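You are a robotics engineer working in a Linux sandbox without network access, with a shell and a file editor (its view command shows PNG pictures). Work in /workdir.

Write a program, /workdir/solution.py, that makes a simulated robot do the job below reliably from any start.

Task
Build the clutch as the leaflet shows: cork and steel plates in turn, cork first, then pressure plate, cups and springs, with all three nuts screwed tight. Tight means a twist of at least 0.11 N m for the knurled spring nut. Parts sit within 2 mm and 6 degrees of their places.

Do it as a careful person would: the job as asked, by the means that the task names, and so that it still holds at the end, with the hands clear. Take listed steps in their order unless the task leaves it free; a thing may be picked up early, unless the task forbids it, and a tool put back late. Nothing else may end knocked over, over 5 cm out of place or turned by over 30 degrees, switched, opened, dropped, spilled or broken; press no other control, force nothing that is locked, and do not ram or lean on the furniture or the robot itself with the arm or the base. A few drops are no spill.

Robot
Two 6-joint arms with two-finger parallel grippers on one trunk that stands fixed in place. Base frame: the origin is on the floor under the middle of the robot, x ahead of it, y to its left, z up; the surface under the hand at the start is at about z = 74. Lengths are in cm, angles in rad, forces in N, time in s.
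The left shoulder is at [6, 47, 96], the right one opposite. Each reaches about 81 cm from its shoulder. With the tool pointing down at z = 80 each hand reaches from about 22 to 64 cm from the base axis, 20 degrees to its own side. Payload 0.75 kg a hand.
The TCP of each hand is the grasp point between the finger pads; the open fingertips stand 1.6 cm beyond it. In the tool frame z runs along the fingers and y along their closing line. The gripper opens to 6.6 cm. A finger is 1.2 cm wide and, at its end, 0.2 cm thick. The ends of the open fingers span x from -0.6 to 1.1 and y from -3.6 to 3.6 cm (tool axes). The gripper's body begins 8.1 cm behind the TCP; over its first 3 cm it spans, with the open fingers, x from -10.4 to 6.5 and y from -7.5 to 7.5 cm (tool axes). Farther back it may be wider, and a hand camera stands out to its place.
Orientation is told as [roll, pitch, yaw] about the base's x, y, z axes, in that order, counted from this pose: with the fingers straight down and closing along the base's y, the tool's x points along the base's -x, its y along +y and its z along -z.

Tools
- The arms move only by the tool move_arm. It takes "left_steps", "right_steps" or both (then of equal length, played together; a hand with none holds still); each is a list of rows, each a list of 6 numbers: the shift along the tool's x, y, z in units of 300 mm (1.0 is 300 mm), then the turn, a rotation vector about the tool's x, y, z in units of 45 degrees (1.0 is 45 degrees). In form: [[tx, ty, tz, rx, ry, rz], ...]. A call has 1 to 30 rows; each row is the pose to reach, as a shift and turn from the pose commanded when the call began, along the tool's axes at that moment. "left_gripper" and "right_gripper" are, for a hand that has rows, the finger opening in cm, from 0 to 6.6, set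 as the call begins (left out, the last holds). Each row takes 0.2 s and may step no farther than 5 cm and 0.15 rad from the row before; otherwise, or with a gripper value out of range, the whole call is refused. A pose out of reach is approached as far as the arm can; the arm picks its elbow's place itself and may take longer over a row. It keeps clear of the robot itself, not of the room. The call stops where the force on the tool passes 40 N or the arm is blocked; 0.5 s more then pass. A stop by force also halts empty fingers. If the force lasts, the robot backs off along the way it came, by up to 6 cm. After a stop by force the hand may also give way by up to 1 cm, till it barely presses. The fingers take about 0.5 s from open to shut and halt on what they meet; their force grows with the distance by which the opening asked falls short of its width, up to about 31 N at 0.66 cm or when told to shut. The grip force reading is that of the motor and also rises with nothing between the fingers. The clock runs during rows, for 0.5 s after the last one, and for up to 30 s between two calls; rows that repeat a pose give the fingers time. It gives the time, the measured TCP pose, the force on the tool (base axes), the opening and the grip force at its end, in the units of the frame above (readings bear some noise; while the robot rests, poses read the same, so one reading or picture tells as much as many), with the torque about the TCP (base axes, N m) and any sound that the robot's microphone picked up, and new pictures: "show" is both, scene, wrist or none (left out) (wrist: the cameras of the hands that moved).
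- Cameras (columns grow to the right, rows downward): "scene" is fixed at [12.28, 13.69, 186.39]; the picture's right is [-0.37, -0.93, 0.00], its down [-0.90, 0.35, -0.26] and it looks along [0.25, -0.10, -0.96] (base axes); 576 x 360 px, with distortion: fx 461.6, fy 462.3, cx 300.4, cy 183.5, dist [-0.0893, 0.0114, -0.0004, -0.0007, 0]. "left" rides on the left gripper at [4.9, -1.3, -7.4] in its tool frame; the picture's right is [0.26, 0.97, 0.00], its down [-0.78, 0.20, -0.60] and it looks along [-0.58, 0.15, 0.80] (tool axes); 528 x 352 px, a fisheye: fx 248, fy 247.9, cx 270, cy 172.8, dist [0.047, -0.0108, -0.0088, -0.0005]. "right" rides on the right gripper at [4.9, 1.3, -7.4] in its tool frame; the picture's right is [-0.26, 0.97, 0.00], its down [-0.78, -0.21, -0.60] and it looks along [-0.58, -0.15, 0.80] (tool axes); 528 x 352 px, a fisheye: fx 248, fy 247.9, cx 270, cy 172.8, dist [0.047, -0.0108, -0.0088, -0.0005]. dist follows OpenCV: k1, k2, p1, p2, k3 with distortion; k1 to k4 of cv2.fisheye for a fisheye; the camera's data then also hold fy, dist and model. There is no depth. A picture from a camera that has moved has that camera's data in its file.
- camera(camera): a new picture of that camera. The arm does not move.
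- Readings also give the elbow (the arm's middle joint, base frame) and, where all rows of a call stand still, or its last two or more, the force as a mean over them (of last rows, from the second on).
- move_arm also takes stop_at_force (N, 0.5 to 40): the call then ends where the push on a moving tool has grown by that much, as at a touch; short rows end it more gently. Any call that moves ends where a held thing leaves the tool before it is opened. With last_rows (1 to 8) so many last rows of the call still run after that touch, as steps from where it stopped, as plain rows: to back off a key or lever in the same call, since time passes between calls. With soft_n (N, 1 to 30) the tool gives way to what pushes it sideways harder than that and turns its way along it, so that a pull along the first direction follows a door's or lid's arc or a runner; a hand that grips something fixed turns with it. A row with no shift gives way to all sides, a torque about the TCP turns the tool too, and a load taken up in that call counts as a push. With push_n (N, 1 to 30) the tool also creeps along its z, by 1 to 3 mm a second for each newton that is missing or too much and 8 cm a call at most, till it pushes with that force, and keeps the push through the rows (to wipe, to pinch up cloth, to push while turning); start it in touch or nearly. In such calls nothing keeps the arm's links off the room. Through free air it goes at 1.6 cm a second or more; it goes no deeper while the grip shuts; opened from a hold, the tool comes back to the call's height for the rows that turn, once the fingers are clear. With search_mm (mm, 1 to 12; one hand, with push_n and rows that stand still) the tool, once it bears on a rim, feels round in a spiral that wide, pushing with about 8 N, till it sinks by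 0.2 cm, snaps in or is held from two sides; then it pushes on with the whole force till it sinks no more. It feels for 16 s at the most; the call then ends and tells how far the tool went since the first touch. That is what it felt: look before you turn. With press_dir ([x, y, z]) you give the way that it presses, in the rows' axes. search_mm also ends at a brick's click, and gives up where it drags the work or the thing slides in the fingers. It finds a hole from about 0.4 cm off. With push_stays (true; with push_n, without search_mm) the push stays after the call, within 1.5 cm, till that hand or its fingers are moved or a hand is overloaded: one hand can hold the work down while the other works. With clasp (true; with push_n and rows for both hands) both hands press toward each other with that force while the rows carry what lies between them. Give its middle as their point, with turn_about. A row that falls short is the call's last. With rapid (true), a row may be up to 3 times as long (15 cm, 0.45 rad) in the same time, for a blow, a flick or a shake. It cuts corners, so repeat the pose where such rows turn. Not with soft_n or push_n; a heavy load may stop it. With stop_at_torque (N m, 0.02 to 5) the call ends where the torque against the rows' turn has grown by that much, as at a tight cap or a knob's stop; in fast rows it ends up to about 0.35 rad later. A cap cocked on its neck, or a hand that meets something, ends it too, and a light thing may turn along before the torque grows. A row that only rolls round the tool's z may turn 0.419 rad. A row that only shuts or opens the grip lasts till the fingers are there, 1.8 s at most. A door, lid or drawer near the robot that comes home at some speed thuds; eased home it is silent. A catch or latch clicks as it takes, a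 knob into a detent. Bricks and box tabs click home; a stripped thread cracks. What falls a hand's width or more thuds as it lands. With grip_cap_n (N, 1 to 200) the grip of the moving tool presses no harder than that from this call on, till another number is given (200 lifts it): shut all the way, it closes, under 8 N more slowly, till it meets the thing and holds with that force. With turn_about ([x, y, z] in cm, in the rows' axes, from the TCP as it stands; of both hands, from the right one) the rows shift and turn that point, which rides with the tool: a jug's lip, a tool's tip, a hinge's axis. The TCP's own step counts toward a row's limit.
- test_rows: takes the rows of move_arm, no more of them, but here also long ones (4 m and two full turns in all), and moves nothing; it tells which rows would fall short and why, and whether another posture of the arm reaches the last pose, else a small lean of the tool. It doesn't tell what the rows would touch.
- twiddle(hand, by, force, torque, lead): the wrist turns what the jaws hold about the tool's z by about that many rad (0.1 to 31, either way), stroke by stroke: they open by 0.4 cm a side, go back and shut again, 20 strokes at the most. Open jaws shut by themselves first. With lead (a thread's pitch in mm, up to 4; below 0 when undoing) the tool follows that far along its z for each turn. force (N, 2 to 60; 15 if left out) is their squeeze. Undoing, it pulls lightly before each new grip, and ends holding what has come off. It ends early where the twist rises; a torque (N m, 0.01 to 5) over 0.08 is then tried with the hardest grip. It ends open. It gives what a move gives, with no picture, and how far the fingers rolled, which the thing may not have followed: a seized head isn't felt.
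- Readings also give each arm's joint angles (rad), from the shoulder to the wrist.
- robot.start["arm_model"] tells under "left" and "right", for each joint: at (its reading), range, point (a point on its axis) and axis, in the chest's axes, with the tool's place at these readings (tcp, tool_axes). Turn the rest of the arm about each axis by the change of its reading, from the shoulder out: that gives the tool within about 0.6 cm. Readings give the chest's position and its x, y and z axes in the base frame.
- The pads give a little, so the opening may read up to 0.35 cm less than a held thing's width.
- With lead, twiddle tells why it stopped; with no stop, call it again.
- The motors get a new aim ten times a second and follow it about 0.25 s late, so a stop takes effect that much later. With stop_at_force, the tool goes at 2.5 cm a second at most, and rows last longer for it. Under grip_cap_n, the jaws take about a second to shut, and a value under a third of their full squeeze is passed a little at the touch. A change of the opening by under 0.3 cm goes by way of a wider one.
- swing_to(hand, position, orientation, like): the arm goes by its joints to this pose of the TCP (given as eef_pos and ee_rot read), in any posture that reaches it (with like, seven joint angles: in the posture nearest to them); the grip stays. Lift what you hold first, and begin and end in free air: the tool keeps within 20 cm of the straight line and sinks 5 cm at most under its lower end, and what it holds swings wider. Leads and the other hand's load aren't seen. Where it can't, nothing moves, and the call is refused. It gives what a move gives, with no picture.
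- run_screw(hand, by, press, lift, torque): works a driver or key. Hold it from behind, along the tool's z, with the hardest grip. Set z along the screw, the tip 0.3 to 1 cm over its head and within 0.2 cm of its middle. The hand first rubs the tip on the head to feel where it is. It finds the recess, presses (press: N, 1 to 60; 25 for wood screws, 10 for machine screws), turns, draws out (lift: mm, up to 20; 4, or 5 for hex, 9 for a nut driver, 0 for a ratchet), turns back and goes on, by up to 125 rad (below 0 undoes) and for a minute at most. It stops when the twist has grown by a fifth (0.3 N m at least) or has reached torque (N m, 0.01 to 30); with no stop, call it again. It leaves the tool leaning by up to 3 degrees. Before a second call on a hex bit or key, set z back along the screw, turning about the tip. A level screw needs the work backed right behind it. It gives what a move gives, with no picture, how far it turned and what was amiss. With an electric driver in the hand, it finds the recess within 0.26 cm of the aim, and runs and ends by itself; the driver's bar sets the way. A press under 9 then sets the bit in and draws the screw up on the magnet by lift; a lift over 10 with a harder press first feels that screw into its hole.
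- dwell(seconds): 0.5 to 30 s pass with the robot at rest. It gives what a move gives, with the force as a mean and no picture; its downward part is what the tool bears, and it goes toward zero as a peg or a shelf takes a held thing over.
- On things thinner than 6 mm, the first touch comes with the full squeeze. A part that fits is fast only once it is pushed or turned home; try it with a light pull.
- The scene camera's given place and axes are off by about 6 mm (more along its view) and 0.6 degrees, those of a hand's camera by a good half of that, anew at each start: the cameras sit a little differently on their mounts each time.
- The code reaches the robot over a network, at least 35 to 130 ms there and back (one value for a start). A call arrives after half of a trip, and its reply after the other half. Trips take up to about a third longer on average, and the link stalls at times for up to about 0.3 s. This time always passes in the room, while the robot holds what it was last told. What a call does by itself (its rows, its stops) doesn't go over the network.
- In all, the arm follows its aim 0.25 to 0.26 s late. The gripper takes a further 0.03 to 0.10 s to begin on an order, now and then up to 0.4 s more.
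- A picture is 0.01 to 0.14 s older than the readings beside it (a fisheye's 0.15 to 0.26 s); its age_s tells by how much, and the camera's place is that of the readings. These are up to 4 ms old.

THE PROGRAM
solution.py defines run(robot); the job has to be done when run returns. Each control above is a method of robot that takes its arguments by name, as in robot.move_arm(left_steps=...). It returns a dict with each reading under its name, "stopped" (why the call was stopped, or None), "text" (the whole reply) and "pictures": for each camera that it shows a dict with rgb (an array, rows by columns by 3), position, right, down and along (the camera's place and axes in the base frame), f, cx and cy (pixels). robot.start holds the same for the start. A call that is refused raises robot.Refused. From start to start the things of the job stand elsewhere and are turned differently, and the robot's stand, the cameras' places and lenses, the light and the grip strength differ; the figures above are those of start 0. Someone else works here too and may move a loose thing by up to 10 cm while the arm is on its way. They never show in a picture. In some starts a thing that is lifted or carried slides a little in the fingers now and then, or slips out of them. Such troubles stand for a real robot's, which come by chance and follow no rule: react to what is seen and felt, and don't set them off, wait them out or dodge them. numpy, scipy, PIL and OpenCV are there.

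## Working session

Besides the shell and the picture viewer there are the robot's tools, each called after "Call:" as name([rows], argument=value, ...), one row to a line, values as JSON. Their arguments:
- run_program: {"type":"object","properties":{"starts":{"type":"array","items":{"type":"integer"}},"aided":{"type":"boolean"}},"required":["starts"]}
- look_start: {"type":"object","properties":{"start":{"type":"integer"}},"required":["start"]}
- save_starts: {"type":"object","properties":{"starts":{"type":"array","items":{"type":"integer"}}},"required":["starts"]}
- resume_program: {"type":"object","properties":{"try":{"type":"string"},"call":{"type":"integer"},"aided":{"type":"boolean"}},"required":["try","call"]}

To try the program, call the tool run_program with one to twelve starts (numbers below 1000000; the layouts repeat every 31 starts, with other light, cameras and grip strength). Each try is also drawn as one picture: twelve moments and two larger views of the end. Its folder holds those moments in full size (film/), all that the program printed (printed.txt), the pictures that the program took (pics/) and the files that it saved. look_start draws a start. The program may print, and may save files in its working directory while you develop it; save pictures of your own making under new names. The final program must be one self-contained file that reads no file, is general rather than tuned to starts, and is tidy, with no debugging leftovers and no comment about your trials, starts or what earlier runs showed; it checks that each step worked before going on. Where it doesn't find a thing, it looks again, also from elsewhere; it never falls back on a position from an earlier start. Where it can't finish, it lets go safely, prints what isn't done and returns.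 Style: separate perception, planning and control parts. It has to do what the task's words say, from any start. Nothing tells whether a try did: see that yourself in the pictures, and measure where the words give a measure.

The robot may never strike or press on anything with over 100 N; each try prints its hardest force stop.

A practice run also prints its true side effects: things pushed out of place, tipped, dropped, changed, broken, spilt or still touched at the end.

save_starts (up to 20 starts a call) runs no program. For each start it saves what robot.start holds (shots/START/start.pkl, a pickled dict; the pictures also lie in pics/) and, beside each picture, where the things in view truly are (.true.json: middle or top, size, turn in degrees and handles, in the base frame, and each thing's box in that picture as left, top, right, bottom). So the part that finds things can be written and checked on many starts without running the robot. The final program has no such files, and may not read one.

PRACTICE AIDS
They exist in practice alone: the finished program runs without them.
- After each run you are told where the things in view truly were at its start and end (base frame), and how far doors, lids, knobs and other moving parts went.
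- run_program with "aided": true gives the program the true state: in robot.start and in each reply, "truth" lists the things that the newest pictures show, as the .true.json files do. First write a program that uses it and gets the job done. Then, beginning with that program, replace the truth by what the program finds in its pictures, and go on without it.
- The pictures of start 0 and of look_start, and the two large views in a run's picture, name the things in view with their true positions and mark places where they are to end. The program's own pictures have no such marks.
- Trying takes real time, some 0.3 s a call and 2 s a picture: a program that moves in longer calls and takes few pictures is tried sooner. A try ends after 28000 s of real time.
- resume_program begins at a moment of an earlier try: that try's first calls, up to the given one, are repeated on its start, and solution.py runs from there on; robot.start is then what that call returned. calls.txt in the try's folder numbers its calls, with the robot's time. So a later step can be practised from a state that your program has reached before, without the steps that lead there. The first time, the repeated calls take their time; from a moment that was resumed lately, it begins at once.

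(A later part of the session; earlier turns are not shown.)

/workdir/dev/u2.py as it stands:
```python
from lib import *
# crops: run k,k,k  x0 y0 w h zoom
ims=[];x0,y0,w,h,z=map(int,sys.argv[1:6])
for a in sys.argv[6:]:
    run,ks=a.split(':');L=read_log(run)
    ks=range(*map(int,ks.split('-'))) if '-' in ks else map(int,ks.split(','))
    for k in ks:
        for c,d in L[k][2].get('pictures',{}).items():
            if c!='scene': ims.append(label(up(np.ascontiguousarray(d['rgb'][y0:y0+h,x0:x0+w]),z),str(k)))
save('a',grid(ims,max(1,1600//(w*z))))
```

```bash
cd /workdir; for s in 26 24 55; do echo == $s; grep -E 'tip|foot|STOPPED|TEXT|refused|SETB' runs/018_start$s/notes.txt | sed "s/'TRUE', //g" | cut -c1-170; done
```

```text
== 26
[107] foot [0.18 0.04 2.37]
[108] down t 226 tip [-0.04 -0.03  8.94] q6 -0.06 gap 1.39 32.9 [ 1.1 -0.7  5.9] 0.04 ([48.0, 20.2, 83.1], 137.0, 0) (-90.0, 0)
[109] turned 0.44 t 228 tip [-0.03  0.02  8.87] q6 2.69 gap 1.39 32.7 [ 0.2 -0.4  7.9] 0.03 ([48.0, 20.2, 83.1], 137.0, 0) (-90.0, 0)
[111]   back t 233 tip [-0.27 -0.38  7.79] q6 -2.68 gap 2.29 0.3 [ 2.7 -2.1  2.2] -0.03 ([48.0, 20.2, 83.1], 137.0, 0) (-90.0, 0)
[112]   edged t 234 tip [-0.    0.17  9.02] q6 -2.70 gap 2.29 0.1 [ 1.9 -1.  -1.8] 0.01 ([48.0, 20.2, 83.1], 137.0, 0) (-90.0, 0)
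[116] turned 1.29 t 242 tip [-0.23 -0.24  9.26] q6 2.69 gap 1.37 32.9 [ 1.1 -0.6  0.4] 0.06 ([48.0, 20.2, 83.1], 137.0, 0) (-90.0, 0)
[118]   back t 246 tip [-0.03  0.14  9.62] q6 -2.67 gap 2.3 0.1 [ 3.9 -1.3 -1.2] -0.03 ([48.0, 20.2, 83.1], 137.0, 0) (-90.0, 0)
[119]   edged t 247 tip [-0.05 -0.13  9.13] q6 -2.68 gap 2.3 0.0 [-1.2  0.8  0.7] -0.05 ([48.0, 20.2, 83.1], 137.0, 0) (-90.0, 0)
[122] turned 2.15 t 253 tip [-0.19  0.08  9.05] q6 2.68 gap 1.39 33.1 [ 4.1 -2.4  0.8] 0.06 ([48.0, 20.2, 83.1], 137.0, 0) (-90.0, 0)
[124]   back t 258 tip [-0.02 -0.03  8.94] q6 -2.68 gap 2.28 0.1 [ 4.1 -2.3 -0.2] -0.07 ([48.0, 20.2, 83.1], 137.0, 0) (-90.0, 0)
[126] turned 3.00 t 264 tip [-0.22  0.02  8.88] q6 2.68 gap 1.37 33.2 [ 3.3 -3.1  0.2] 0.04 ([48.0, 20.2, 83.1], 137.0, 0) (-90.0, 0)
[128]   back t 268 tip [-0.07 -0.    8.95] q6 -2.68 gap 2.27 0.0 [ 3.4 -1.6 -1.4] -0.06 ([48.0, 20.2, 83.1], 137.0, 0) (-90.0, 0)
[130] turned 3.85 t 273 tip [-0.19  0.05  8.89] q6 2.68 gap 1.36 33.3 [ 4.5 -3.5  0.1] 0.05 ([48.0, 20.2, 83.1], 137.0, 0) (-90.0, 0)
[132]   back t 278 tip [-0.1   0.03  9.01] q6 -2.68 gap 2.3 0.1 [ 0.9 -0.3 -0.2] 0.01 ([48.0, 20.2, 83.1], 137.0, 0) (-90.0, 0)
[134] turned 4.71 t 283 tip [-0.2   0.11  8.95] q6 2.68 gap 1.36 33.4 [ 3.6 -2.3  0.4] 0.05 ([48.0, 20.2, 83.1], 137.0, 0) (-90.0, 0)
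[136]   back t 287 tip [-0.04 -0.01  8.96] q6 -2.67 gap 2.33 0.0 [ 3.5 -2.4 -0.8] -0.04 ([48.0, 20.2, 83.1], 137.0, 0) (-90.0, 0)
[138] turned 5.56 t 292 tip [-0.21  0.1   8.91] q6 2.68 gap 1.37 33.4 [ 3.9 -1.6  0. ] 0.08 ([48.0, 20.2, 83.1], 137.0, 0) (-90.0, 0)
[140]   back t 297 tip [-0.04 -0.05  8.82] q6 -2.69 gap 2.33 0.0 [ 3.1 -2.8 -1.9] -0.07 ([48.0, 20.2, 83.1], 137.0, 0) (-90.0, 0)
[142] turned 5.61 t 300 tip [-0.09 -0.09  8.83] q6 -2.42 gap 1.39 33.3 [ 3.8 -2.   1.2] 0.05 ([48.0, 20.2, 83.1], 137.0, 0) (-90.0, 0)
[144]   back t 302 tip [-0.2  -0.11  8.87] q6 -2.69 gap 2.27 0.0 [ 1.  -1.2 -0.5] 0.0 ([48.0, 20.2, 83.1], 137.0, 0) (-90.0, 0)
[147] slow 5.65 t 306 tip [ 0.05 -0.03  8.87] q6 -2.40 gap 1.36 32.7 [ 2.7 -2.2 -0.3] 0.06 ([48.0, 20.2, 83.1], 137.0, 0) (-90.0, 0)
[148] slow 5.70 t 308 tip [ 0.05 -0.11  8.87] q6 -2.09 gap 1.36 33.2 [ 1.7 -0.2  0. ] 0.05 ([47.9, 20.4, 82.5], -74.0, 0) (-89.0, 0)
[149] slow 5.75 t 310 tip [ 0.05 -0.19  8.87] q6 -1.80 gap 1.36 33.2 [ 1.5 -0.6 -0.3] 0.06 ([47.9, 20.4, 82.5], -74.0, 0) (-89.0, 0)
[150] slow 5.80 t 312 tip [ 0.   -0.26  8.85] q6 -1.49 gap 1.36 32.6 [-2.   0.2 -0.1] 0.02 ([47.9, 20.4, 82.5], -109.0, 0) (-89.0, 0)
[151] slow 5.82 t 313 tip [-0.02 -0.28  8.85] q6 -1.34 gap 1.35 33.6 [-2.5  0.2  0.7] 0.04 ([47.9, 20.4, 82.5], -109.0, 0) (-89.0, 0)
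[152] slow 5.85 t 314 tip [-0.05 -0.31  8.85] q6 -1.19 gap 1.35 33.0 [-0.7  0.  -0.5] 0.04 ([47.9, 20.4, 82.5], -126.0, 0) (-89.0, 0)
[153] slow 5.87 t 316 tip [-0.08 -0.33  8.85] q6 -1.05 gap 1.35 33.3 [-2.4  1.8  0.4] 0.05 ([47.9, 20.4, 82.5], -126.0, 0) (-89.0, 0)
[154] slow 5.89 t 317 tip [-0.12 -0.35  8.85] q6 -0.90 gap 1.35 33.3 [-2.4  2.  -0.4] 0.04 ([47.9, 20.4, 82.5], -143.0, 0) (-89.0, 0)
[155] slow 5.92 t 318 tip [-0.16 -0.36  8.85] q6 -0.74 gap 1.37 32.9 [-3.6  2.8 -0.6] 0.07 ([47.9, 20.4, 82.5], -143.0, 0) (-89.0, 0)
[156] slow 5.94 t 320 tip [-0.19 -0.35  8.84] q6 -0.60 gap 1.37 33.1 [-3.2  2.  -0.3] 0.04 ([47.9, 20.4, 82.5], -160.0, 0) (-89.0, 0)
[157] slow 5.96 t 321 tip [-0.23 -0.35  8.84] q6 -0.45 gap 1.37 33.1 [-3.   2.2 -0.1] 0.05 ([47.9, 20.4, 82.5], -160.0, 0) (-89.0, 0)
[158] slow 5.99 t 323 tip [-0.27 -0.34  8.84] q6 -0.30 gap 1.37 33.1 [-3.2  3.1  0.3] 0.06 ([47.9, 20.4, 82.5], -177.0, 0) (-89.0, 0)
[159] slow 6.01 t 324 tip [-0.31 -0.32  8.84] q6 -0.15 gap 1.37 33.1 [-4.3  2.2  0.1] 0.08 ([47.9, 20.4, 82.5], -177.0, 0) (-89.0, 0)
[160] slow 6.04 t 325 tip [-0.36 -0.32  8.84] q6 0.00 gap 1.37 32.8 [-5.8  3.9  0.2] 0.09 ([47.9, 20.4, 82.5], 166.0, 0) (-89.0, 0)
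[161] slow 6.06 t 326 tip [-0.38 -0.28  8.84] q6 0.15 gap 1.37 33.0 [-2.7  3.  -0.6] 0.08 ([47.9, 20.4, 82.5], 166.0, 0) (-89.0, 0)
[162] slow 6.08 t 328 tip [-0.41 -0.26  8.84] q6 0.30 gap 1.37 32.7 [-2.9  2.7  0.2] 0.11 ([47.9, 20.4, 82.5], 149.0, 0) (-89.0, 0)
[163] slow 6.11 t 329 tip [-0.43 -0.22  8.84] q6 0.45 gap 1.37 33.5 [-3.   2.9 -0.5] 0.15 ([47.9, 20.4, 82.5], 149.0, 0) (-89.0, 0)
[164] slow 6.13 t 330 tip [-0.44 -0.19  8.84] q6 0.59 gap 1.37 32.7 [-2.3  2.4 -0.1] 0.16 ([47.9, 20.4, 82.5], 133.0, 0) (-89.0, 0)
[166]   back t 333 tip [ 0.16 -0.11  9.09] q6 -0.98 gap 2.36 0.1 [ 0.3 -0.8  0. ] -0.04 ([47.9, 20.4, 82.5], 133.0, 0) (-89.0, 0)
[169] slow 6.15 t 337 tip [-0.24 -0.02  9.06] q6 -0.86 gap 1.33 33.4 [ 0.2 -0.6 -0.1] 0.15 ([47.9, 20.4, 82.5], 133.0, 0) (-89.0, 0)
[170] slow 6.18 t 338 tip [-0.24 -0.03  9.07] q6 -0.71 gap 1.36 32.4 [-2.3  0.2  0.2] 0.17 ([47.9, 20.4, 82.5], 127.0, 0) (-89.0, 0)
[171] slow 6.20 t 340 tip [-0.23  0.01  9.07] q6 -0.56 gap 1.37 32.6 [-0.9 -0.3  0.2] 0.26 ([47.9, 20.4, 82.5], 127.0, 0) (-89.0, 0)
[172] slow 6.22 t 341 tip [-0.19  0.04  9.07] q6 -0.42 gap 1.38 33.1 [-0.9  0.4 -0.3] 0.2 ([47.9, 20.4, 82.5], 124.0, 0) (-89.0, 0)
[173] TEXT fingers rolled: 0.593 | strokes: 1
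[174] twiddle 0.11 t 349 tip [-0.14  0.05  9.11] q6 0.20 gap 2.26 0.1 [ 0.1 -1.3 -0.5] 0.02 ([47.9, 20.4, 82.5], 122.0, 0) (-89.0, 0)
[175] STOPPED the twist at the wrist rose to the torque asked for
[175] TEXT fingers rolled: 0.297 | strokes: 2
[176] twiddle 0.14 t 361 tip [-0.06 -0.01  9.14] q6 0.50 gap 2.28 0.0 [ 0.6 -0.4  0.3] 0.01 ([47.9, 20.4, 82.5], 125.0, 0) (-89.0, 0)
[177] STOPPED the twist at the wrist rose to the torque asked for
[177] TEXT fingers rolled: 0.576 | strokes: 2
[178] twiddle 0.17 t 375 tip [ 0.07 -0.04  9.15] q6 1.09 gap 2.27 0.0 [-0.9  1.3 -0.1] 0.01 ([47.9, 20.4, 82.5], 124.0, 0) (-89.0, 0)
== 24
[111] foot [0.3  0.05 2.18]
[112] down t 232 tip [ 0.12 -0.14  9.03] q6 -0.04 gap 1.36 33.2 [-0.5  0.  10.8] 0.06 ([52.4, 17.9, 83.4], 4.0, 1) (-89.0, 0)
[113] turned 0.43 t 234 tip [ 0.04 -0.06  8.72] q6 2.69 gap 1.36 33.3 [ 0.3 -0.3  9.7] 0.06 ([52.4, 17.9, 83.4], 4.0, 1) (-89.0, 0)
[115]   back t 239 tip [-0.37 -0.1   7.74] q6 -2.68 gap 2.25 0.0 [1.3 0.7 1.1] -0.03 ([52.4, 17.9, 83.4], 4.0, 1) (-89.0, 0)
[116]   edged t 240 tip [0.14 0.07 9.09] q6 -2.69 gap 2.26 0.0 [ 3.3 -1.6 -1. ] 0.02 ([52.4, 17.9, 83.4], 4.0, 1) (-89.0, 0)
[120] turned 1.29 t 246 tip [0.06 0.02 9.21] q6 2.69 gap 1.37 32.8 [ 2.9 -0.9  0.1] 0.09 ([52.4, 17.9, 83.4], 4.0, 1) (-89.0, 0)
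[122]   back t 250 tip [0.51 0.09 9.53] q6 -2.68 gap 2.23 0.0 [ 4.8 -4.3 -0.6] -0.04 ([52.4, 17.9, 83.4], 4.0, 1) (-89.0, 0)
[123]   edged t 251 tip [-0.13 -0.07  9.25] q6 -2.70 gap 2.23 0.0 [ 0.8 -1.2  0.6] -0.04 ([52.4, 17.9, 83.4], 4.0, 1) (-89.0, 0)
[127] turned 2.14 t 258 tip [ 0.05 -0.03  9.11] q6 2.69 gap 1.38 33.4 [ 4.4 -2.9  0.4] 0.06 ([52.4, 17.9, 83.4], 4.0, 1) (-89.0, 0)
[129]   back t 264 tip [-0.02 -0.11  8.99] q6 -2.69 gap 2.27 0.2 [ 0.8 -0.7 -1.4] -0.03 ([52.4, 17.9, 83.4], 4.0, 1) (-89.0, 0)
[131] turned 3.00 t 268 tip [-0.01 -0.14  8.96] q6 2.68 gap 1.37 32.9 [ 4.4 -3.1  1.6] 0.02 ([52.4, 17.9, 83.4], 4.0, 1) (-89.0, 0)
[133]   back t 273 tip [-0.03 -0.01  9.05] q6 -2.69 gap 2.27 0.1 [ 4.5 -1.9 -0.3] -0.03 ([52.4, 17.9, 83.4], 4.0, 1) (-89.0, 0)
[135] turned 3.85 t 278 tip [-0.   -0.03  8.98] q6 2.68 gap 1.38 33.8 [ 4.9 -4.2  0.8] 0.05 ([52.4, 17.9, 83.4], 4.0, 1) (-89.0, 0)
[137]   back t 282 tip [-0.   -0.11  8.86] q6 -2.68 gap 2.3 0.0 [ 3.8 -2.3 -0.7] -0.03 ([52.4, 17.9, 83.4], 4.0, 1) (-89.0, 0)
[139] turned 4.71 t 287 tip [-0.02 -0.12  8.84] q6 2.68 gap 1.36 33.1 [ 4.4 -3.4 -0.1] 0.02 ([52.4, 17.9, 83.4], 4.0, 1) (-89.0, 0)
[141]   back t 292 tip [ 0.08 -0.07  9.05] q6 -2.68 gap 2.25 0.0 [ 2.9 -2.6 -0.8] -0.03 ([52.4, 17.9, 83.4], 4.0, 1) (-89.0, 0)
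[143] turned 5.56 t 297 tip [-0.01 -0.03  8.89] q6 2.68 gap 1.34 33.1 [ 6.  -4.4  0.3] 0.04 ([52.4, 17.9, 83.4], 4.0, 1) (-89.0, 0)
[145]   back t 301 tip [ 0.06 -0.2   8.79] q6 -2.68 gap 2.25 0.0 [ 4.5 -4.9 -0.9] -0.05 ([52.4, 17.9, 83.4], 4.0, 1) (-89.0, 0)
[149] turned 5.61 t 305 tip [0.04 0.01 8.76] q6 -2.42 gap 1.35 32.8 [ 0.5 -2.1  0.3] 0.05 ([52.4, 17.9, 83.4], 4.0, 1) (-89.0, 0)
[151]   back t 307 tip [-0.11  0.03  8.78] q6 -2.69 gap 2.28 0.0 [ 1.  -0.3 -1.9] -0.02 ([52.4, 17.9, 83.4], 4.0, 1) (-89.0, 0)
[153] slow 5.65 t 310 tip [-0.09 -0.04  8.81] q6 -2.41 gap 1.35 33.2 [ 1.1 -1.5  0.5] 0.06 ([52.4, 17.9, 83.4], 4.0, 1) (-89.0, 0)
[154] slow 5.70 t 312 tip [-0.08 -0.02  8.82] q6 -2.10 gap 1.35 32.9 [-0.4 -0.2 -0.5] 0.04 ([52.8, 17.9, 82.6], 148.0, 0) (-89.0, 0)
[155] slow 5.75 t 314 tip [-0.08  0.01  8.78] q6 -1.81 gap 1.35 33.1 [0.6 0.2 0.7] 0.06 ([52.8, 17.9, 82.6], 148.0, 0) (-89.0, 0)
[156] slow 5.80 t 316 tip [-0.06  0.01  8.81] q6 -1.51 gap 1.35 33.7 [ 0.5 -0.2 -1.9] 0.05 ([52.8, 17.9, 82.5], 114.0, 0) (-89.0, 0)
[157] slow 5.82 t 317 tip [-0.06  0.02  8.8 ] q6 -1.36 gap 1.35 32.8 [ 0.1 -0.5 -2.6] 0.06 ([52.8, 17.9, 82.5], 114.0, 0) (-89.0, 0)
[158] slow 5.85 t 318 tip [-0.03  0.03  8.81] q6 -1.20 gap 1.35 33.0 [ 0.1  0.7 -0.2] 0.02 ([52.8, 17.9, 82.5], 97.0, 0) (-89.0, 0)
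[159] slow 5.87 t 320 tip [-0.03  0.01  8.82] q6 -1.06 gap 1.35 32.9 [-1.8  0.3 -3.6] 0.06 ([52.8, 17.9, 82.5], 97.0, 0) (-89.0, 0)
[160] slow 5.89 t 321 tip [-0.02  0.05  8.81] q6 -0.91 gap 1.35 33.2 [ 2.2 -1.8 -0.5] 0.03 ([52.8, 17.9, 82.5], 80.0, 0) (-89.0, 0)
[161] slow 5.92 t 322 tip [-0.02  0.04  8.81] q6 -0.75 gap 1.35 33.2 [ 2.8 -3.  -1.3] 0.1 ([52.8, 17.9, 82.5], 80.0, 0) (-89.0, 0)
[162] slow 5.94 t 324 tip [-0.01  0.07  8.81] q6 -0.60 gap 1.35 32.7 [-0.7 -0.2 -0.6] 0.06 ([52.8, 17.9, 82.5], 62.0, 0) (-89.0, 0)
[163] slow 5.96 t 325 tip [-0.01  0.07  8.81] q6 -0.46 gap 1.35 33.4 [ 1.8 -1.8 -1.3] 0.05 ([52.8, 17.9, 82.5], 62.0, 0) (-89.0, 0)
[164] slow 5.99 t 326 tip [0.   0.03 8.8 ] q6 -0.31 gap 1.35 33.0 [-0.9 -0.1 -3.4] 0.05 ([52.8, 17.9, 82.5], 46.0, 0) (-89.0, 0)
[165] slow 6.01 t 328 tip [0.02 0.02 8.8 ] q6 -0.16 gap 1.35 33.3 [-0.7  1.1 -2.7] 0.06 ([52.8, 17.9, 82.5], 46.0, 0) (-89.0, 0)
[166] slow 6.04 t 329 tip [0.02 0.02 8.78] q6 -0.01 gap 1.35 32.6 [-0.8 -0.3 -3. ] 0.03 ([52.8, 17.9, 82.5], 28.0, 0) (-89.0, 0)
[167] slow 6.06 t 330 tip [0.02 0.01 8.78] q6 0.14 gap 1.35 32.6 [-1.2 -1.  -2.4] 0.07 ([52.8, 17.9, 82.5], 28.0, 0) (-89.0, 0)
[168] slow 6.08 t 331 tip [0.04 0.03 8.8 ] q6 0.29 gap 1.35 33.7 [-0.7 -0.4 -2.6] 0.04 ([52.8, 17.9, 82.5], 11.0, 0) (-89.0, 0)
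[169] slow 6.11 t 332 tip [0.04 0.04 8.79] q6 0.44 gap 1.35 33.0 [ 3.8 -3.4 -0.4] 0.06 ([52.8, 17.9, 82.5], 11.0, 0) (-89.0, 0)
[170] slow 6.13 t 334 tip [0.05 0.04 8.78] q6 0.58 gap 1.35 32.9 [ 1.8 -2.9 -0.3] 0.06 ([52.8, 17.9, 82.5], -6.0, 0) (-89.0, 0)
[172]   back t 336 tip [0.19 0.04 8.87] q6 -0.98 gap 2.27 0.0 [ 4.6 -2.6 -1.1] -0.02 ([52.8, 17.9, 82.5], -6.0, 0) (-89.0, 0)
[175] slow 6.15 t 340 tip [-0.08  0.11  8.86] q6 -0.86 gap 1.34 33.1 [ 1.1 -1.1 -1.3] 0.14 ([52.8, 17.9, 82.5], -6.0, 0) (-89.0, 0)
[176] slow 6.18 t 341 tip [-0.04  0.11  8.86] q6 -0.71 gap 1.34 33.1 [ 3.5 -3.2  0.1] 0.14 ([52.8, 17.9, 82.5], -23.0, 0) (-89.0, 0)
[177] slow 6.20 t 342 tip [-0.02  0.1   8.87] q6 -0.56 gap 1.34 33.1 [ 1.6 -2.2  0. ] 0.14 ([52.8, 17.9, 82.5], -23.0, 0) (-89.0, 0)
[178] slow 6.22 t 344 tip [-0.01  0.07  8.87] q6 -0.41 gap 1.37 32.8 [ 0.1 -2.   0.2] 0.14 ([52.8, 17.9, 82.5], -34.0, 0) (-89.0, 0)
[179] TEXT fingers rolled: 0.593 | strokes: 1
[180] twiddle 0.11 t 351 tip [-0.27  0.03  8.92] q6 0.20 gap 2.25 0.2 [-0.6  0.3 -1.8] 0.03 ([52.8, 17.9, 82.5], -40.0, 0) (-89.0, 0)
[181] STOPPED the twist at the wrist rose to the torque asked for
[181] TEXT fingers rolled: 0.576 | strokes: 2
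[182] twiddle 0.14 t 364 tip [-0.16  0.05  8.93] q6 0.79 gap 2.29 0.1 [ 2.4 -1.6  0.4] 0.01 ([52.8, 17.9, 82.5], -41.0, 0) (-89.0, 0)
[183] TEXT fingers rolled: 0.593 | strokes: 1
[184] twiddle 0.17 t 371 tip [-0.15  0.05  8.95] q6 1.39 gap 2.34 0.1 [-1.5  1.2 -0.4] 0.06 ([52.8, 17.9, 82.5], -42.0, 0) (-89.0, 0)
== 55
[120] foot [0.06 0.05 2.21]
[121] down t 235 tip [-0.02 -0.05  8.68] q6 -0.06 gap 1.37 32.8 [ 1.4 -1.5  2.1] 0.0 ([52.8, 17.8, 83.1], 4.0, 0) (-89.0, 0)
[122] turned 0.44 t 237 tip [0.06 0.15 8.59] q6 2.69 gap 1.37 32.7 [ 3.7 -2.1  6.5] 0.05 ([52.8, 17.8, 83.1], 4.0, 0) (-89.0, 0)
[124]   back t 242 tip [-0.35 -0.27  7.79] q6 -2.68 gap 2.26 0.0 [2.4 0.3 2.1] -0.05 ([52.8, 17.8, 83.1], 4.0, 0) (-89.0, 0)
[125]   edged t 243 tip [0.2  0.22 9.04] q6 -2.69 gap 2.27 0.0 [ 2.7 -1.7 -1.3] 0.01 ([52.8, 17.8, 83.1], 4.0, 0) (-89.0, 0)
[129] turned 1.29 t 249 tip [-0.1  -0.12  9.2 ] q6 2.69 gap 1.35 32.8 [ 3.8 -3.   0.9] 0.03 ([52.8, 17.8, 83.1], 4.0, 0) (-89.0, 0)
[131]   back t 254 tip [-0.1   0.08  9.39] q6 -2.69 gap 2.28 0.0 [ 5.  -3.5 -0.5] -0.02 ([52.8, 17.8, 83.1], 4.0, 0) (-89.0, 0)
[132]   edged t 254 tip [ 0.05 -0.05  9.08] q6 -2.69 gap 2.28 0.0 [ 2.2 -1.3  1.1] -0.08 ([52.8, 17.8, 83.1], 4.0, 0) (-89.0, 0)
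[134] turned 2.15 t 259 tip [-0.09  0.06  8.96] q6 2.68 gap 1.35 33.4 [ 2.6 -0.6  6. ] 0.02 ([52.8, 17.8, 83.1], 4.0, 0) (-89.0, 0)
[136]   back t 264 tip [ 0.01 -0.32  8.2 ] q6 -2.68 gap 2.26 0.0 [ 4.7 -3.1 -0.7] -0.03 ([52.8, 17.8, 83.1], 4.0, 0) (-89.0, 0)
[140] turned 3.00 t 270 tip [-0.08  0.11  8.87] q6 2.69 gap 1.37 33.2 [ 4.4 -3.9  0.5] 0.03 ([52.8, 17.8, 83.1], 4.0, 0) (-89.0, 0)
[142]   back t 275 tip [0.15 0.04 9.05] q6 -2.68 gap 2.26 0.0 [ 5.9 -3.1 -1.3] -0.02 ([52.8, 17.8, 83.1], 4.0, 0) (-89.0, 0)
[146] STOPPED stopped in row 8 (left hand): the held thing left the tool; the commanded pose is now the measured one
[146] turned 3.37 t 280 tip [-0.21 -0.03 10.15] q6 -0.41 gap 0.0 26.2 [ 2.  -1.2  0.4] -0.07 ([52.8, 17.8, 83.1], 4.0, 0) (-89.0, 0)
[147] slow 3.41 t 282 tip [-0.38 -0.14 10.16] q6 -0.12 gap 0.0 25.9 [-1.9  0.9 -0.1] 0.09 ([52.8, 17.8, 83.1], 4.0, 0) (-89.0, 0)
[148] slow 3.46 t 283 tip [-0.41 -0.13 10.16] q6 0.18 gap 0.0 25.9 [-3.8  2.2 -0.5] 0.03 ([52.8, 18.0, 82.8], -49.0, 0) (-89.0, 0)
[149] slow 3.51 t 285 tip [-0.39  0.02 10.18] q6 0.48 gap 0.0 25.7 [ 2.4 -2.  -0.8] 0.0 ([52.8, 18.0, 82.8], -49.0, 0) (-89.0, 0)
[150] slow 3.56 t 287 tip [-0.46  0.05 10.05] q6 0.78 gap 0.0 25.4 [ 3.5 -2.6 -0.2] 0.02 ([52.8, 18.0, 82.8], -49.0, 0) (-89.0, 0)
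[151] slow 3.58 t 288 tip [-0.44  0.07  9.97] q6 0.93 gap 0.0 25.7 [ 2.7 -2.3  0. ] 0.04 ([52.8, 18.0, 82.8], -49.0, 0) (-89.0, 0)
[152] slow 3.60 t 289 tip [-0.52  0.05  9.97] q6 1.08 gap 0.0 25.9 [ 0.3  0.6 -0.6] 0.01 ([52.8, 18.0, 82.8], -49.0, 0) (-89.0, 0)
[153] slow 3.63 t 291 tip [-0.59 -0.02  9.99] q6 1.23 gap 0.0 25.2 [-1.2  0.5 -1.1] 0.05 ([52.8, 18.0, 82.8], -49.0, 0) (-89.0, 0)
[154] slow 3.65 t 292 tip [-0.53  0.06 10.  ] q6 1.37 gap 0.0 25.9 [ 0.   0.5 -0.6] 0.01 ([52.8, 18.0, 82.8], -49.0, 0) (-89.0, 0)
[155] slow 3.67 t 293 tip [-0.5   0.07  9.8 ] q6 1.52 gap 0.0 26.0 [ 3.1 -1.7 -0.4] 0.04 ([52.8, 18.0, 82.8], -49.0, 0) (-89.0, 0)
[156] slow 3.70 t 294 tip [-0.51  0.03  9.76] q6 1.68 gap 0.0 26.1 [ 1.5 -0.2 -0.2] 0.02 ([52.8, 18.0, 82.8], -49.0, 0) (-89.0, 0)
[157] slow 3.72 t 295 tip [-0.47 -0.01  9.77] q6 1.82 gap 0.0 25.7 [ 2.4 -1.7 -1.5] 0.02 ([52.8, 18.0, 82.8], -49.0, 0) (-89.0, 0)
[158] slow 3.75 t 296 tip [-0.45 -0.01  9.78] q6 1.98 gap 0.0 25.6 [ 1.8 -1.2 -0.3] 0.04 ([52.8, 18.0, 82.8], -49.0, 0) (-89.0, 0)
[159] slow 3.77 t 298 tip [-0.39  0.01  9.78] q6 2.12 gap 0.0 26.0 [ 4.8 -2.5  0.7] 0.05 ([52.8, 18.0, 82.8], -49.0, 0) (-89.0, 0)
[160] slow 3.79 t 299 tip [-0.36 -0.    9.78] q6 2.27 gap 0.0 26.2 [ 6.2 -4.2  1.5] 0.06 ([52.8, 18.0, 82.8], -49.0, 0) (-89.0, 0)
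[161] slow 3.82 t 300 tip [-0.34 -0.08  9.76] q6 2.42 gap 0.0 25.8 [ 1.8 -1.9 -0.9] 0.04 ([52.8, 18.0, 82.8], -49.0, 0) (-89.0, 0)
[162] slow 3.84 t 301 tip [-0.3  -0.08  9.76] q6 2.57 gap 0.0 26.2 [ 1.5 -0.2 -0.4] 0.02 ([52.8, 18.0, 82.8], -49.0, 0) (-89.0, 0)
[163] slow 3.87 t 302 tip [-0.22 -0.03  9.76] q6 2.73 gap 0.0 26.2 [ 3.7 -1.4 -1.6] 0.03 ([52.8, 18.0, 82.8], -49.0, 0) (-89.0, 0)
[164] slow 3.89 t 304 tip [-0.3  -0.15  9.78] q6 2.87 gap 0.0 26.0 [ 3.5 -2.7 -0.6] 0.04 ([52.8, 18.0, 82.8], -49.0, 0) (-89.0, 0)
[166]   back t 307 tip [-0.05 -0.21 10.48] q6 -0.98 gap 2.29 0.0 [-1.1  0.4  0.1] -0.04 ([52.8, 18.0, 82.8], -49.0, 0) (-89.0, 0)
[167]   edged t 309 tip [-0.07 -0.05  8.85] q6 -1.00 gap 2.29 0.1 [ 0.5 -1.2  1. ] -0.02 ([52.8, 18.0, 82.8], -49.0, 0) (-89.0, 0)
[171] slow 3.91 t 313 tip [-0.1  -0.07  8.66] q6 -0.83 gap 1.36 33.2 [-0.4 -1.5  1.5] 0.08 ([52.8, 18.0, 82.8], -49.0, 0) (-89.0, 0)
[172] slow 3.94 t 314 tip [-0.11 -0.07  8.66] q6 -0.68 gap 1.35 32.5 [-1.3  0.1 -0.7] 0.05 ([52.8, 18.0, 82.8], -67.0, 0) (-89.0, 0)
[173] slow 3.96 t 316 tip [-0.12 -0.07  8.65] q6 -0.53 gap 1.34 32.2 [-1.9 -0.2  0.3] 0.04 ([52.8, 18.0, 82.8], -67.0, 0) (-89.0, 0)
[174] slow 3.98 t 317 tip [-0.11 -0.07  8.67] q6 -0.38 gap 1.34 33.2 [-1.2  0.2  0.1] 0.07 ([52.8, 18.0, 82.8], -84.0, 0) (-89.0, 0)
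[175] TEXT fingers rolled: 0.593 | strokes: 1
[176] twiddle 0.11 t 324 tip [-0.2   0.17  8.67] q6 0.23 gap 2.27 0.0 [ 1.4 -1.  -0.2] 0.04 ([52.8, 18.0, 82.8], -118.0, 0) (-89.0, 0)
[177] TEXT fingers rolled: 0.593 | strokes: 1
[178] twiddle 0.14 t 330 tip [-0.22 -0.02  8.75] q6 0.83 gap 2.27 0.1 [-2.8  1.7 -0.1] -0.01 ([52.8, 18.0, 82.8], -152.0, 0) (-89.0, 0)
[179] TEXT fingers rolled: 0.593 | strokes: 1
[180] twiddle 0.17 t 336 tip [-0.18  0.16  8.79] q6 1.44 gap 2.24 0.2 [-1.2  0.2 -0.2] 0.06 ([52.8, 18.0, 82.8], 173.0, 0) (-89.0, 0)
```

```bash
cd /workdir
for s in 24 55 26; do sed -n '/sight nut/,/down t/p' runs/018_start$s/notes.txt | sed "s/'TRUE', //g" | cut -c1-200;done; cd dev;  python3 u2.py 230 50 100 130 3 018_start24:96-113 018_start55:105-122
```

```text
[83] sight nut [61.27 -7.7  74.71] yaw 0.5 lean 0.1 0.61 74 [ 0.05  0.22 -0.09] ([61.4, -8.2, 74.8], -27.0, 0)
[83] MOVE nut 0.45 right 29.999999999999996 False [35.72  5.42 76.2 ] yaw 30.0 lean 0.0 cpu 2.7
[84] sight nut [61.31 -7.72 74.65] yaw 0.5 lean 0.1 0.60 74 [ 0.04 -0.02 -0.06] ([61.4, -8.2, 74.8], -27.0, 0)
[85] sight nut [61.43 -7.67 74.64] yaw 0.5 lean 0.1 0.58 74 [ 0.11  0.04 -0.  ] ([61.4, -8.2, 74.8], -27.0, 0)
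[87] pick miss [-0.14 -0.09  0.09  0.  ]
[89] gap 1.38 of 1.48 [ 0.05 -0.03  0.14  0.  ]
[90] held [-0.04 -0.03 -0.12 -0.26  0.85  0.15] 0.65 40 [61.29 -7.73 79.01] yaw 30.4 lean 1.1 ([61.3, -8.3, 79.1], -27.0, 0)
[91] held [ 0.01 -0.02 -0.01 -0.12  0.16  0.07] 0.61 39 [35.74  5.47 80.74] yaw 30.4 lean 0.1 ([35.9, 5.2, 80.8], -27.0, 1)
[93] put miss [-0.04 -0.04  0.04  0.  ]
[95] sight nut [35.71  5.45 76.14] yaw 30.0 lean 0.2 0.61 74 [-0.06  0.02 -0.06] ([35.9, 5.2, 76.2], -28.0, 0)
[95] MOVE nut 0.00 left 0.0 True [0.   2.11 9.4 ] yaw 60.0 lean 0.0 cpu 0.6
[97] sight nut [35.86  5.34 76.11] yaw 30.0 lean 0.2 0.63 74 [ 0.08 -0.17 -0.03] ([35.9, 5.2, 76.2], -28.0, 0)
[98] sight nut [35.88  5.27 76.04] yaw 30.0 lean 0.3 0.58 72 [-0.02 -0.07 -0.07] ([35.9, 5.2, 76.2], -28.0, 0)
[101] pick miss [-0.1   0.04  0.25  0.  ]
[104] gap 1.36 of 1.48 [-0.13  0.16  0.2   0.  ]
[105] held [-0.17  0.03  0.17 -0.21 -0.43 -0.  ] 0.56 37 [35.96  5.22 80.09] yaw -60.1 lean 0.5 ([35.9, 5.2, 80.4], -28.0, 0)
[106] held [-0.01  0.01 -0.   -0.34  0.39 -0.  ] 0.56 37 [52.38 18.15 86.75] yaw -28.1 lean 0.8 ([52.5, 17.9, 87.0], 4.0, 1)
[106]   in basket [ 0.01  1.99 12.77] yaw 60.1 lean 0.8 0.53 216 [50.44 18.13 73.97] yaw -88.2 lean 0.2 ([50.7, 17.8, 78.3], -89.0, 0)
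[109] held [ 0.06 -0.01 -0.15 -0.24 -1.21  0.  ] 0.47 37 [52.25 18.38 83.93] yaw -28.2 lean 1.0 ([52.4, 18.1, 84.0], 4.0, 0)
[109]   in basket [-0.15  1.87  9.91] yaw 60.0 lean 0.9 0.53 181 [50.39 18.21 74.02] yaw -88.2 lean 0.2 ([50.7, 17.8, 78.3], -89.0, 0)
[111] lined [ 0.06 -0.03  0.19 -0.  ]
[111] foot [0.3  0.05 2.18]
[112] down t 232 tip [ 0.12 -0.14  9.03] q6 -0.04 gap 1.36 33.2 [-0.5  0.  10.8] 0.06 ([52.4, 17.9, 83.4], 4.0, 1) (-89.0, 0)
[91] sight nut [61.27 -7.78 74.75] yaw 0.5 lean 0.1 0.56 74 [ 0.09  0.19 -0.05] ([61.4, -8.2, 74.8], -27.0, 0)
[91] MOVE nut 0.45 right 29.999999999999996 False [35.72  5.39 76.2 ] yaw 30.0 lean 0.0 cpu 2.5
[92] sight nut [61.34 -7.75 74.66] yaw 0.5 lean 0.1 0.60 74 [ 0.07  0.03 -0.09] ([61.4, -8.2, 74.8], -27.0, 0)
[93] sight nut [61.4  -7.75 74.63] yaw 0.5 lean 0.2 0.58 74 [ 0.06 -0.   -0.03] ([61.4, -8.2, 74.8], -27.0, 0)
[95] pick miss [-0.03 -0.06  0.01  0.  ]
[96] gap 1.38 of 1.48 [-0.24 -0.13 -0.02 -0.  ]
[97] held [-0.24 -0.04 -0.03 -0.04  0.82  0.02] 0.59 41 [61.58 -7.55 79.19] yaw 30.7 lean 1.2 ([61.6, -8.0, 79.3], -27.0, 0)
[98] held [-0.02 -0.01  0.05 -0.6  -0.35  0.37] 0.56 42 [35.68  5.73 80.88] yaw 30.1 lean 1.1 ([35.7, 5.5, 81.0], -28.0, 2)
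[100] put miss [-0.04  0.02 -0.07  0.01]
[102] sight nut [35.69  5.34 76.11] yaw 30.0 lean 0.1 0.53 74 [-0.08  0.01 -0.09] ([35.9, 5.2, 76.2], -28.0, 0)
[102] MOVE nut 0.00 left 0.0 True [0.   2.11 9.4 ] yaw 60.0 lean 0.0 cpu 0.5
[104] sight nut [35.82  5.27 76.05] yaw 30.0 lean 0.2 0.60 74 [ 0.08 -0.13 -0.06] ([35.9, 5.2, 76.2], -28.0, 0)
[105] sight nut [35.82  5.21 75.9 ] yaw 30.0 lean 0.3 0.55 72 [-0.03 -0.05 -0.15] ([35.9, 5.2, 76.2], -28.0, 0)
[108] pick miss [ 0.06 -0.19  0.13  0.01]
[111] gap 1.37 of 1.48 [ 0.07 -0.1   0.17  0.  ]
[112] held [-0.12  0.05  0.13  0.29 -0.17 -0.01] 0.63 36 [35.73  5.31 79.96] yaw -60.2 lean 0.3 ([35.7, 5.4, 80.4], -28.0, 0)
[113] held [ 0.02 -0.   -0.06 -0.23  0.43  0.  ] 0.66 35 [52.22 18.1  86.66] yaw -28.4 lean 1.0 ([52.4, 17.8, 87.0], 4.0, 1)
[113]   in basket [ 0.04  1.88 12.63] yaw 59.9 lean 1.0 0.52 210 [50.41 18.13 74.02] yaw -88.3 lean 0.4 ([50.7, 17.8, 78.3], -89.0, 0)
[119] held [ 0.02  0.01 -0.03  0.08 -0.43 -0.  ] 0.57 35 [52.19 18.45 83.33] yaw -28.1 lean 1.0 ([52.4, 18.2, 83.6], 4.0, 2)
[119]   in basket [-0.26  1.85  9.34] yaw 60.1 lean 0.6 0.53 180 [50.35 18.2  73.99] yaw -88.2 lean 0.4 ([50.7, 17.8, 78.3], -89.0, 0)
[120] lined [-0.06 -0.01  0.64 -0.  ]
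[120] foot [0.06 0.05 2.21]
[121] down t 235 tip [-0.02 -0.05  8.68] q6 -0.06 gap 1.37 32.8 [ 1.4 -1.5  2.1] 0.0 ([52.8, 17.8, 83.1], 4.0, 0) (-89.0, 0)
[95] sight nut [26.88 10.73 74.78] yaw 1.1 lean 0.1 0.59 70 [-0.03  0.21 -0.02] ([26.7, 10.6, 74.8], 116.0, 0)
[95] MOVE nut 0.00 left 0.0 True [0.   2.11 9.4 ] yaw 60.0 lean 0.0 cpu 0.4
[96] sight nut [26.88 10.77 74.75] yaw 1.1 lean 0.5 0.50 74 [ 0.01  0.04 -0.03] ([26.7, 10.6, 74.8], 116.0, 0)
[97] sight nut [26.93 10.76 74.7 ] yaw 1.1 lean 0.6 0.42 72 [ 0.05 -0.01 -0.05] ([26.7, 10.6, 74.8], 116.0, 0)
[99] pick miss [ 0.03 -0.17  0.15 -0.  ]
[101] gap 1.37 of 1.48 [-0.02  0.06  0.18  0.  ]
[102] held [-0.05  0.02  0.02 -0.   -1.12  0.  ] 0.56 32 [26.81 10.93 79.05] yaw -59.0 lean 1.3 ([26.6, 10.8, 79.2], 115.0, 0)
[103] held [-0.06  0.02  0.16 -0.04  1.16 -0.  ] 0.53 33 [47.96 20.44 86.47] yaw -29.1 lean 1.1 ([47.8, 20.0, 86.6], 145.0, 2)
[103]   in basket [ 0.13  2.05 12.42] yaw 59.6 lean 1.2 0.46 208 [46.   20.59 74.03] yaw -88.8 lean 0.5 ([45.9, 20.2, 78.3], -90.0, 0)
[107] held [-0.02 -0.    0.01 -0.16 -0.14  0.  ] 0.40 36 [48.11 20.6  83.63] yaw -28.7 lean 1.1 ([47.9, 20.2, 83.8], 146.0, 1)
[107]   in basket [0.   2.13 9.67] yaw 60.1 lean 0.7 0.50 165 [46.02 20.61 73.95] yaw -88.8 lean 0.4 ([45.9, 20.2, 78.3], -90.0, 0)
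[107] lined [-0.03 -0.01  0.33 -0.  ]
[107] foot [0.18 0.04 2.37]
[108] down t 226 tip [-0.04 -0.03  8.94] q6 -0.06 gap 1.39 32.9 [ 1.1 -0.7  5.9] 0.04 ([48.0, 20.2, 83.1], 137.0, 0) (-90.0, 0)
```

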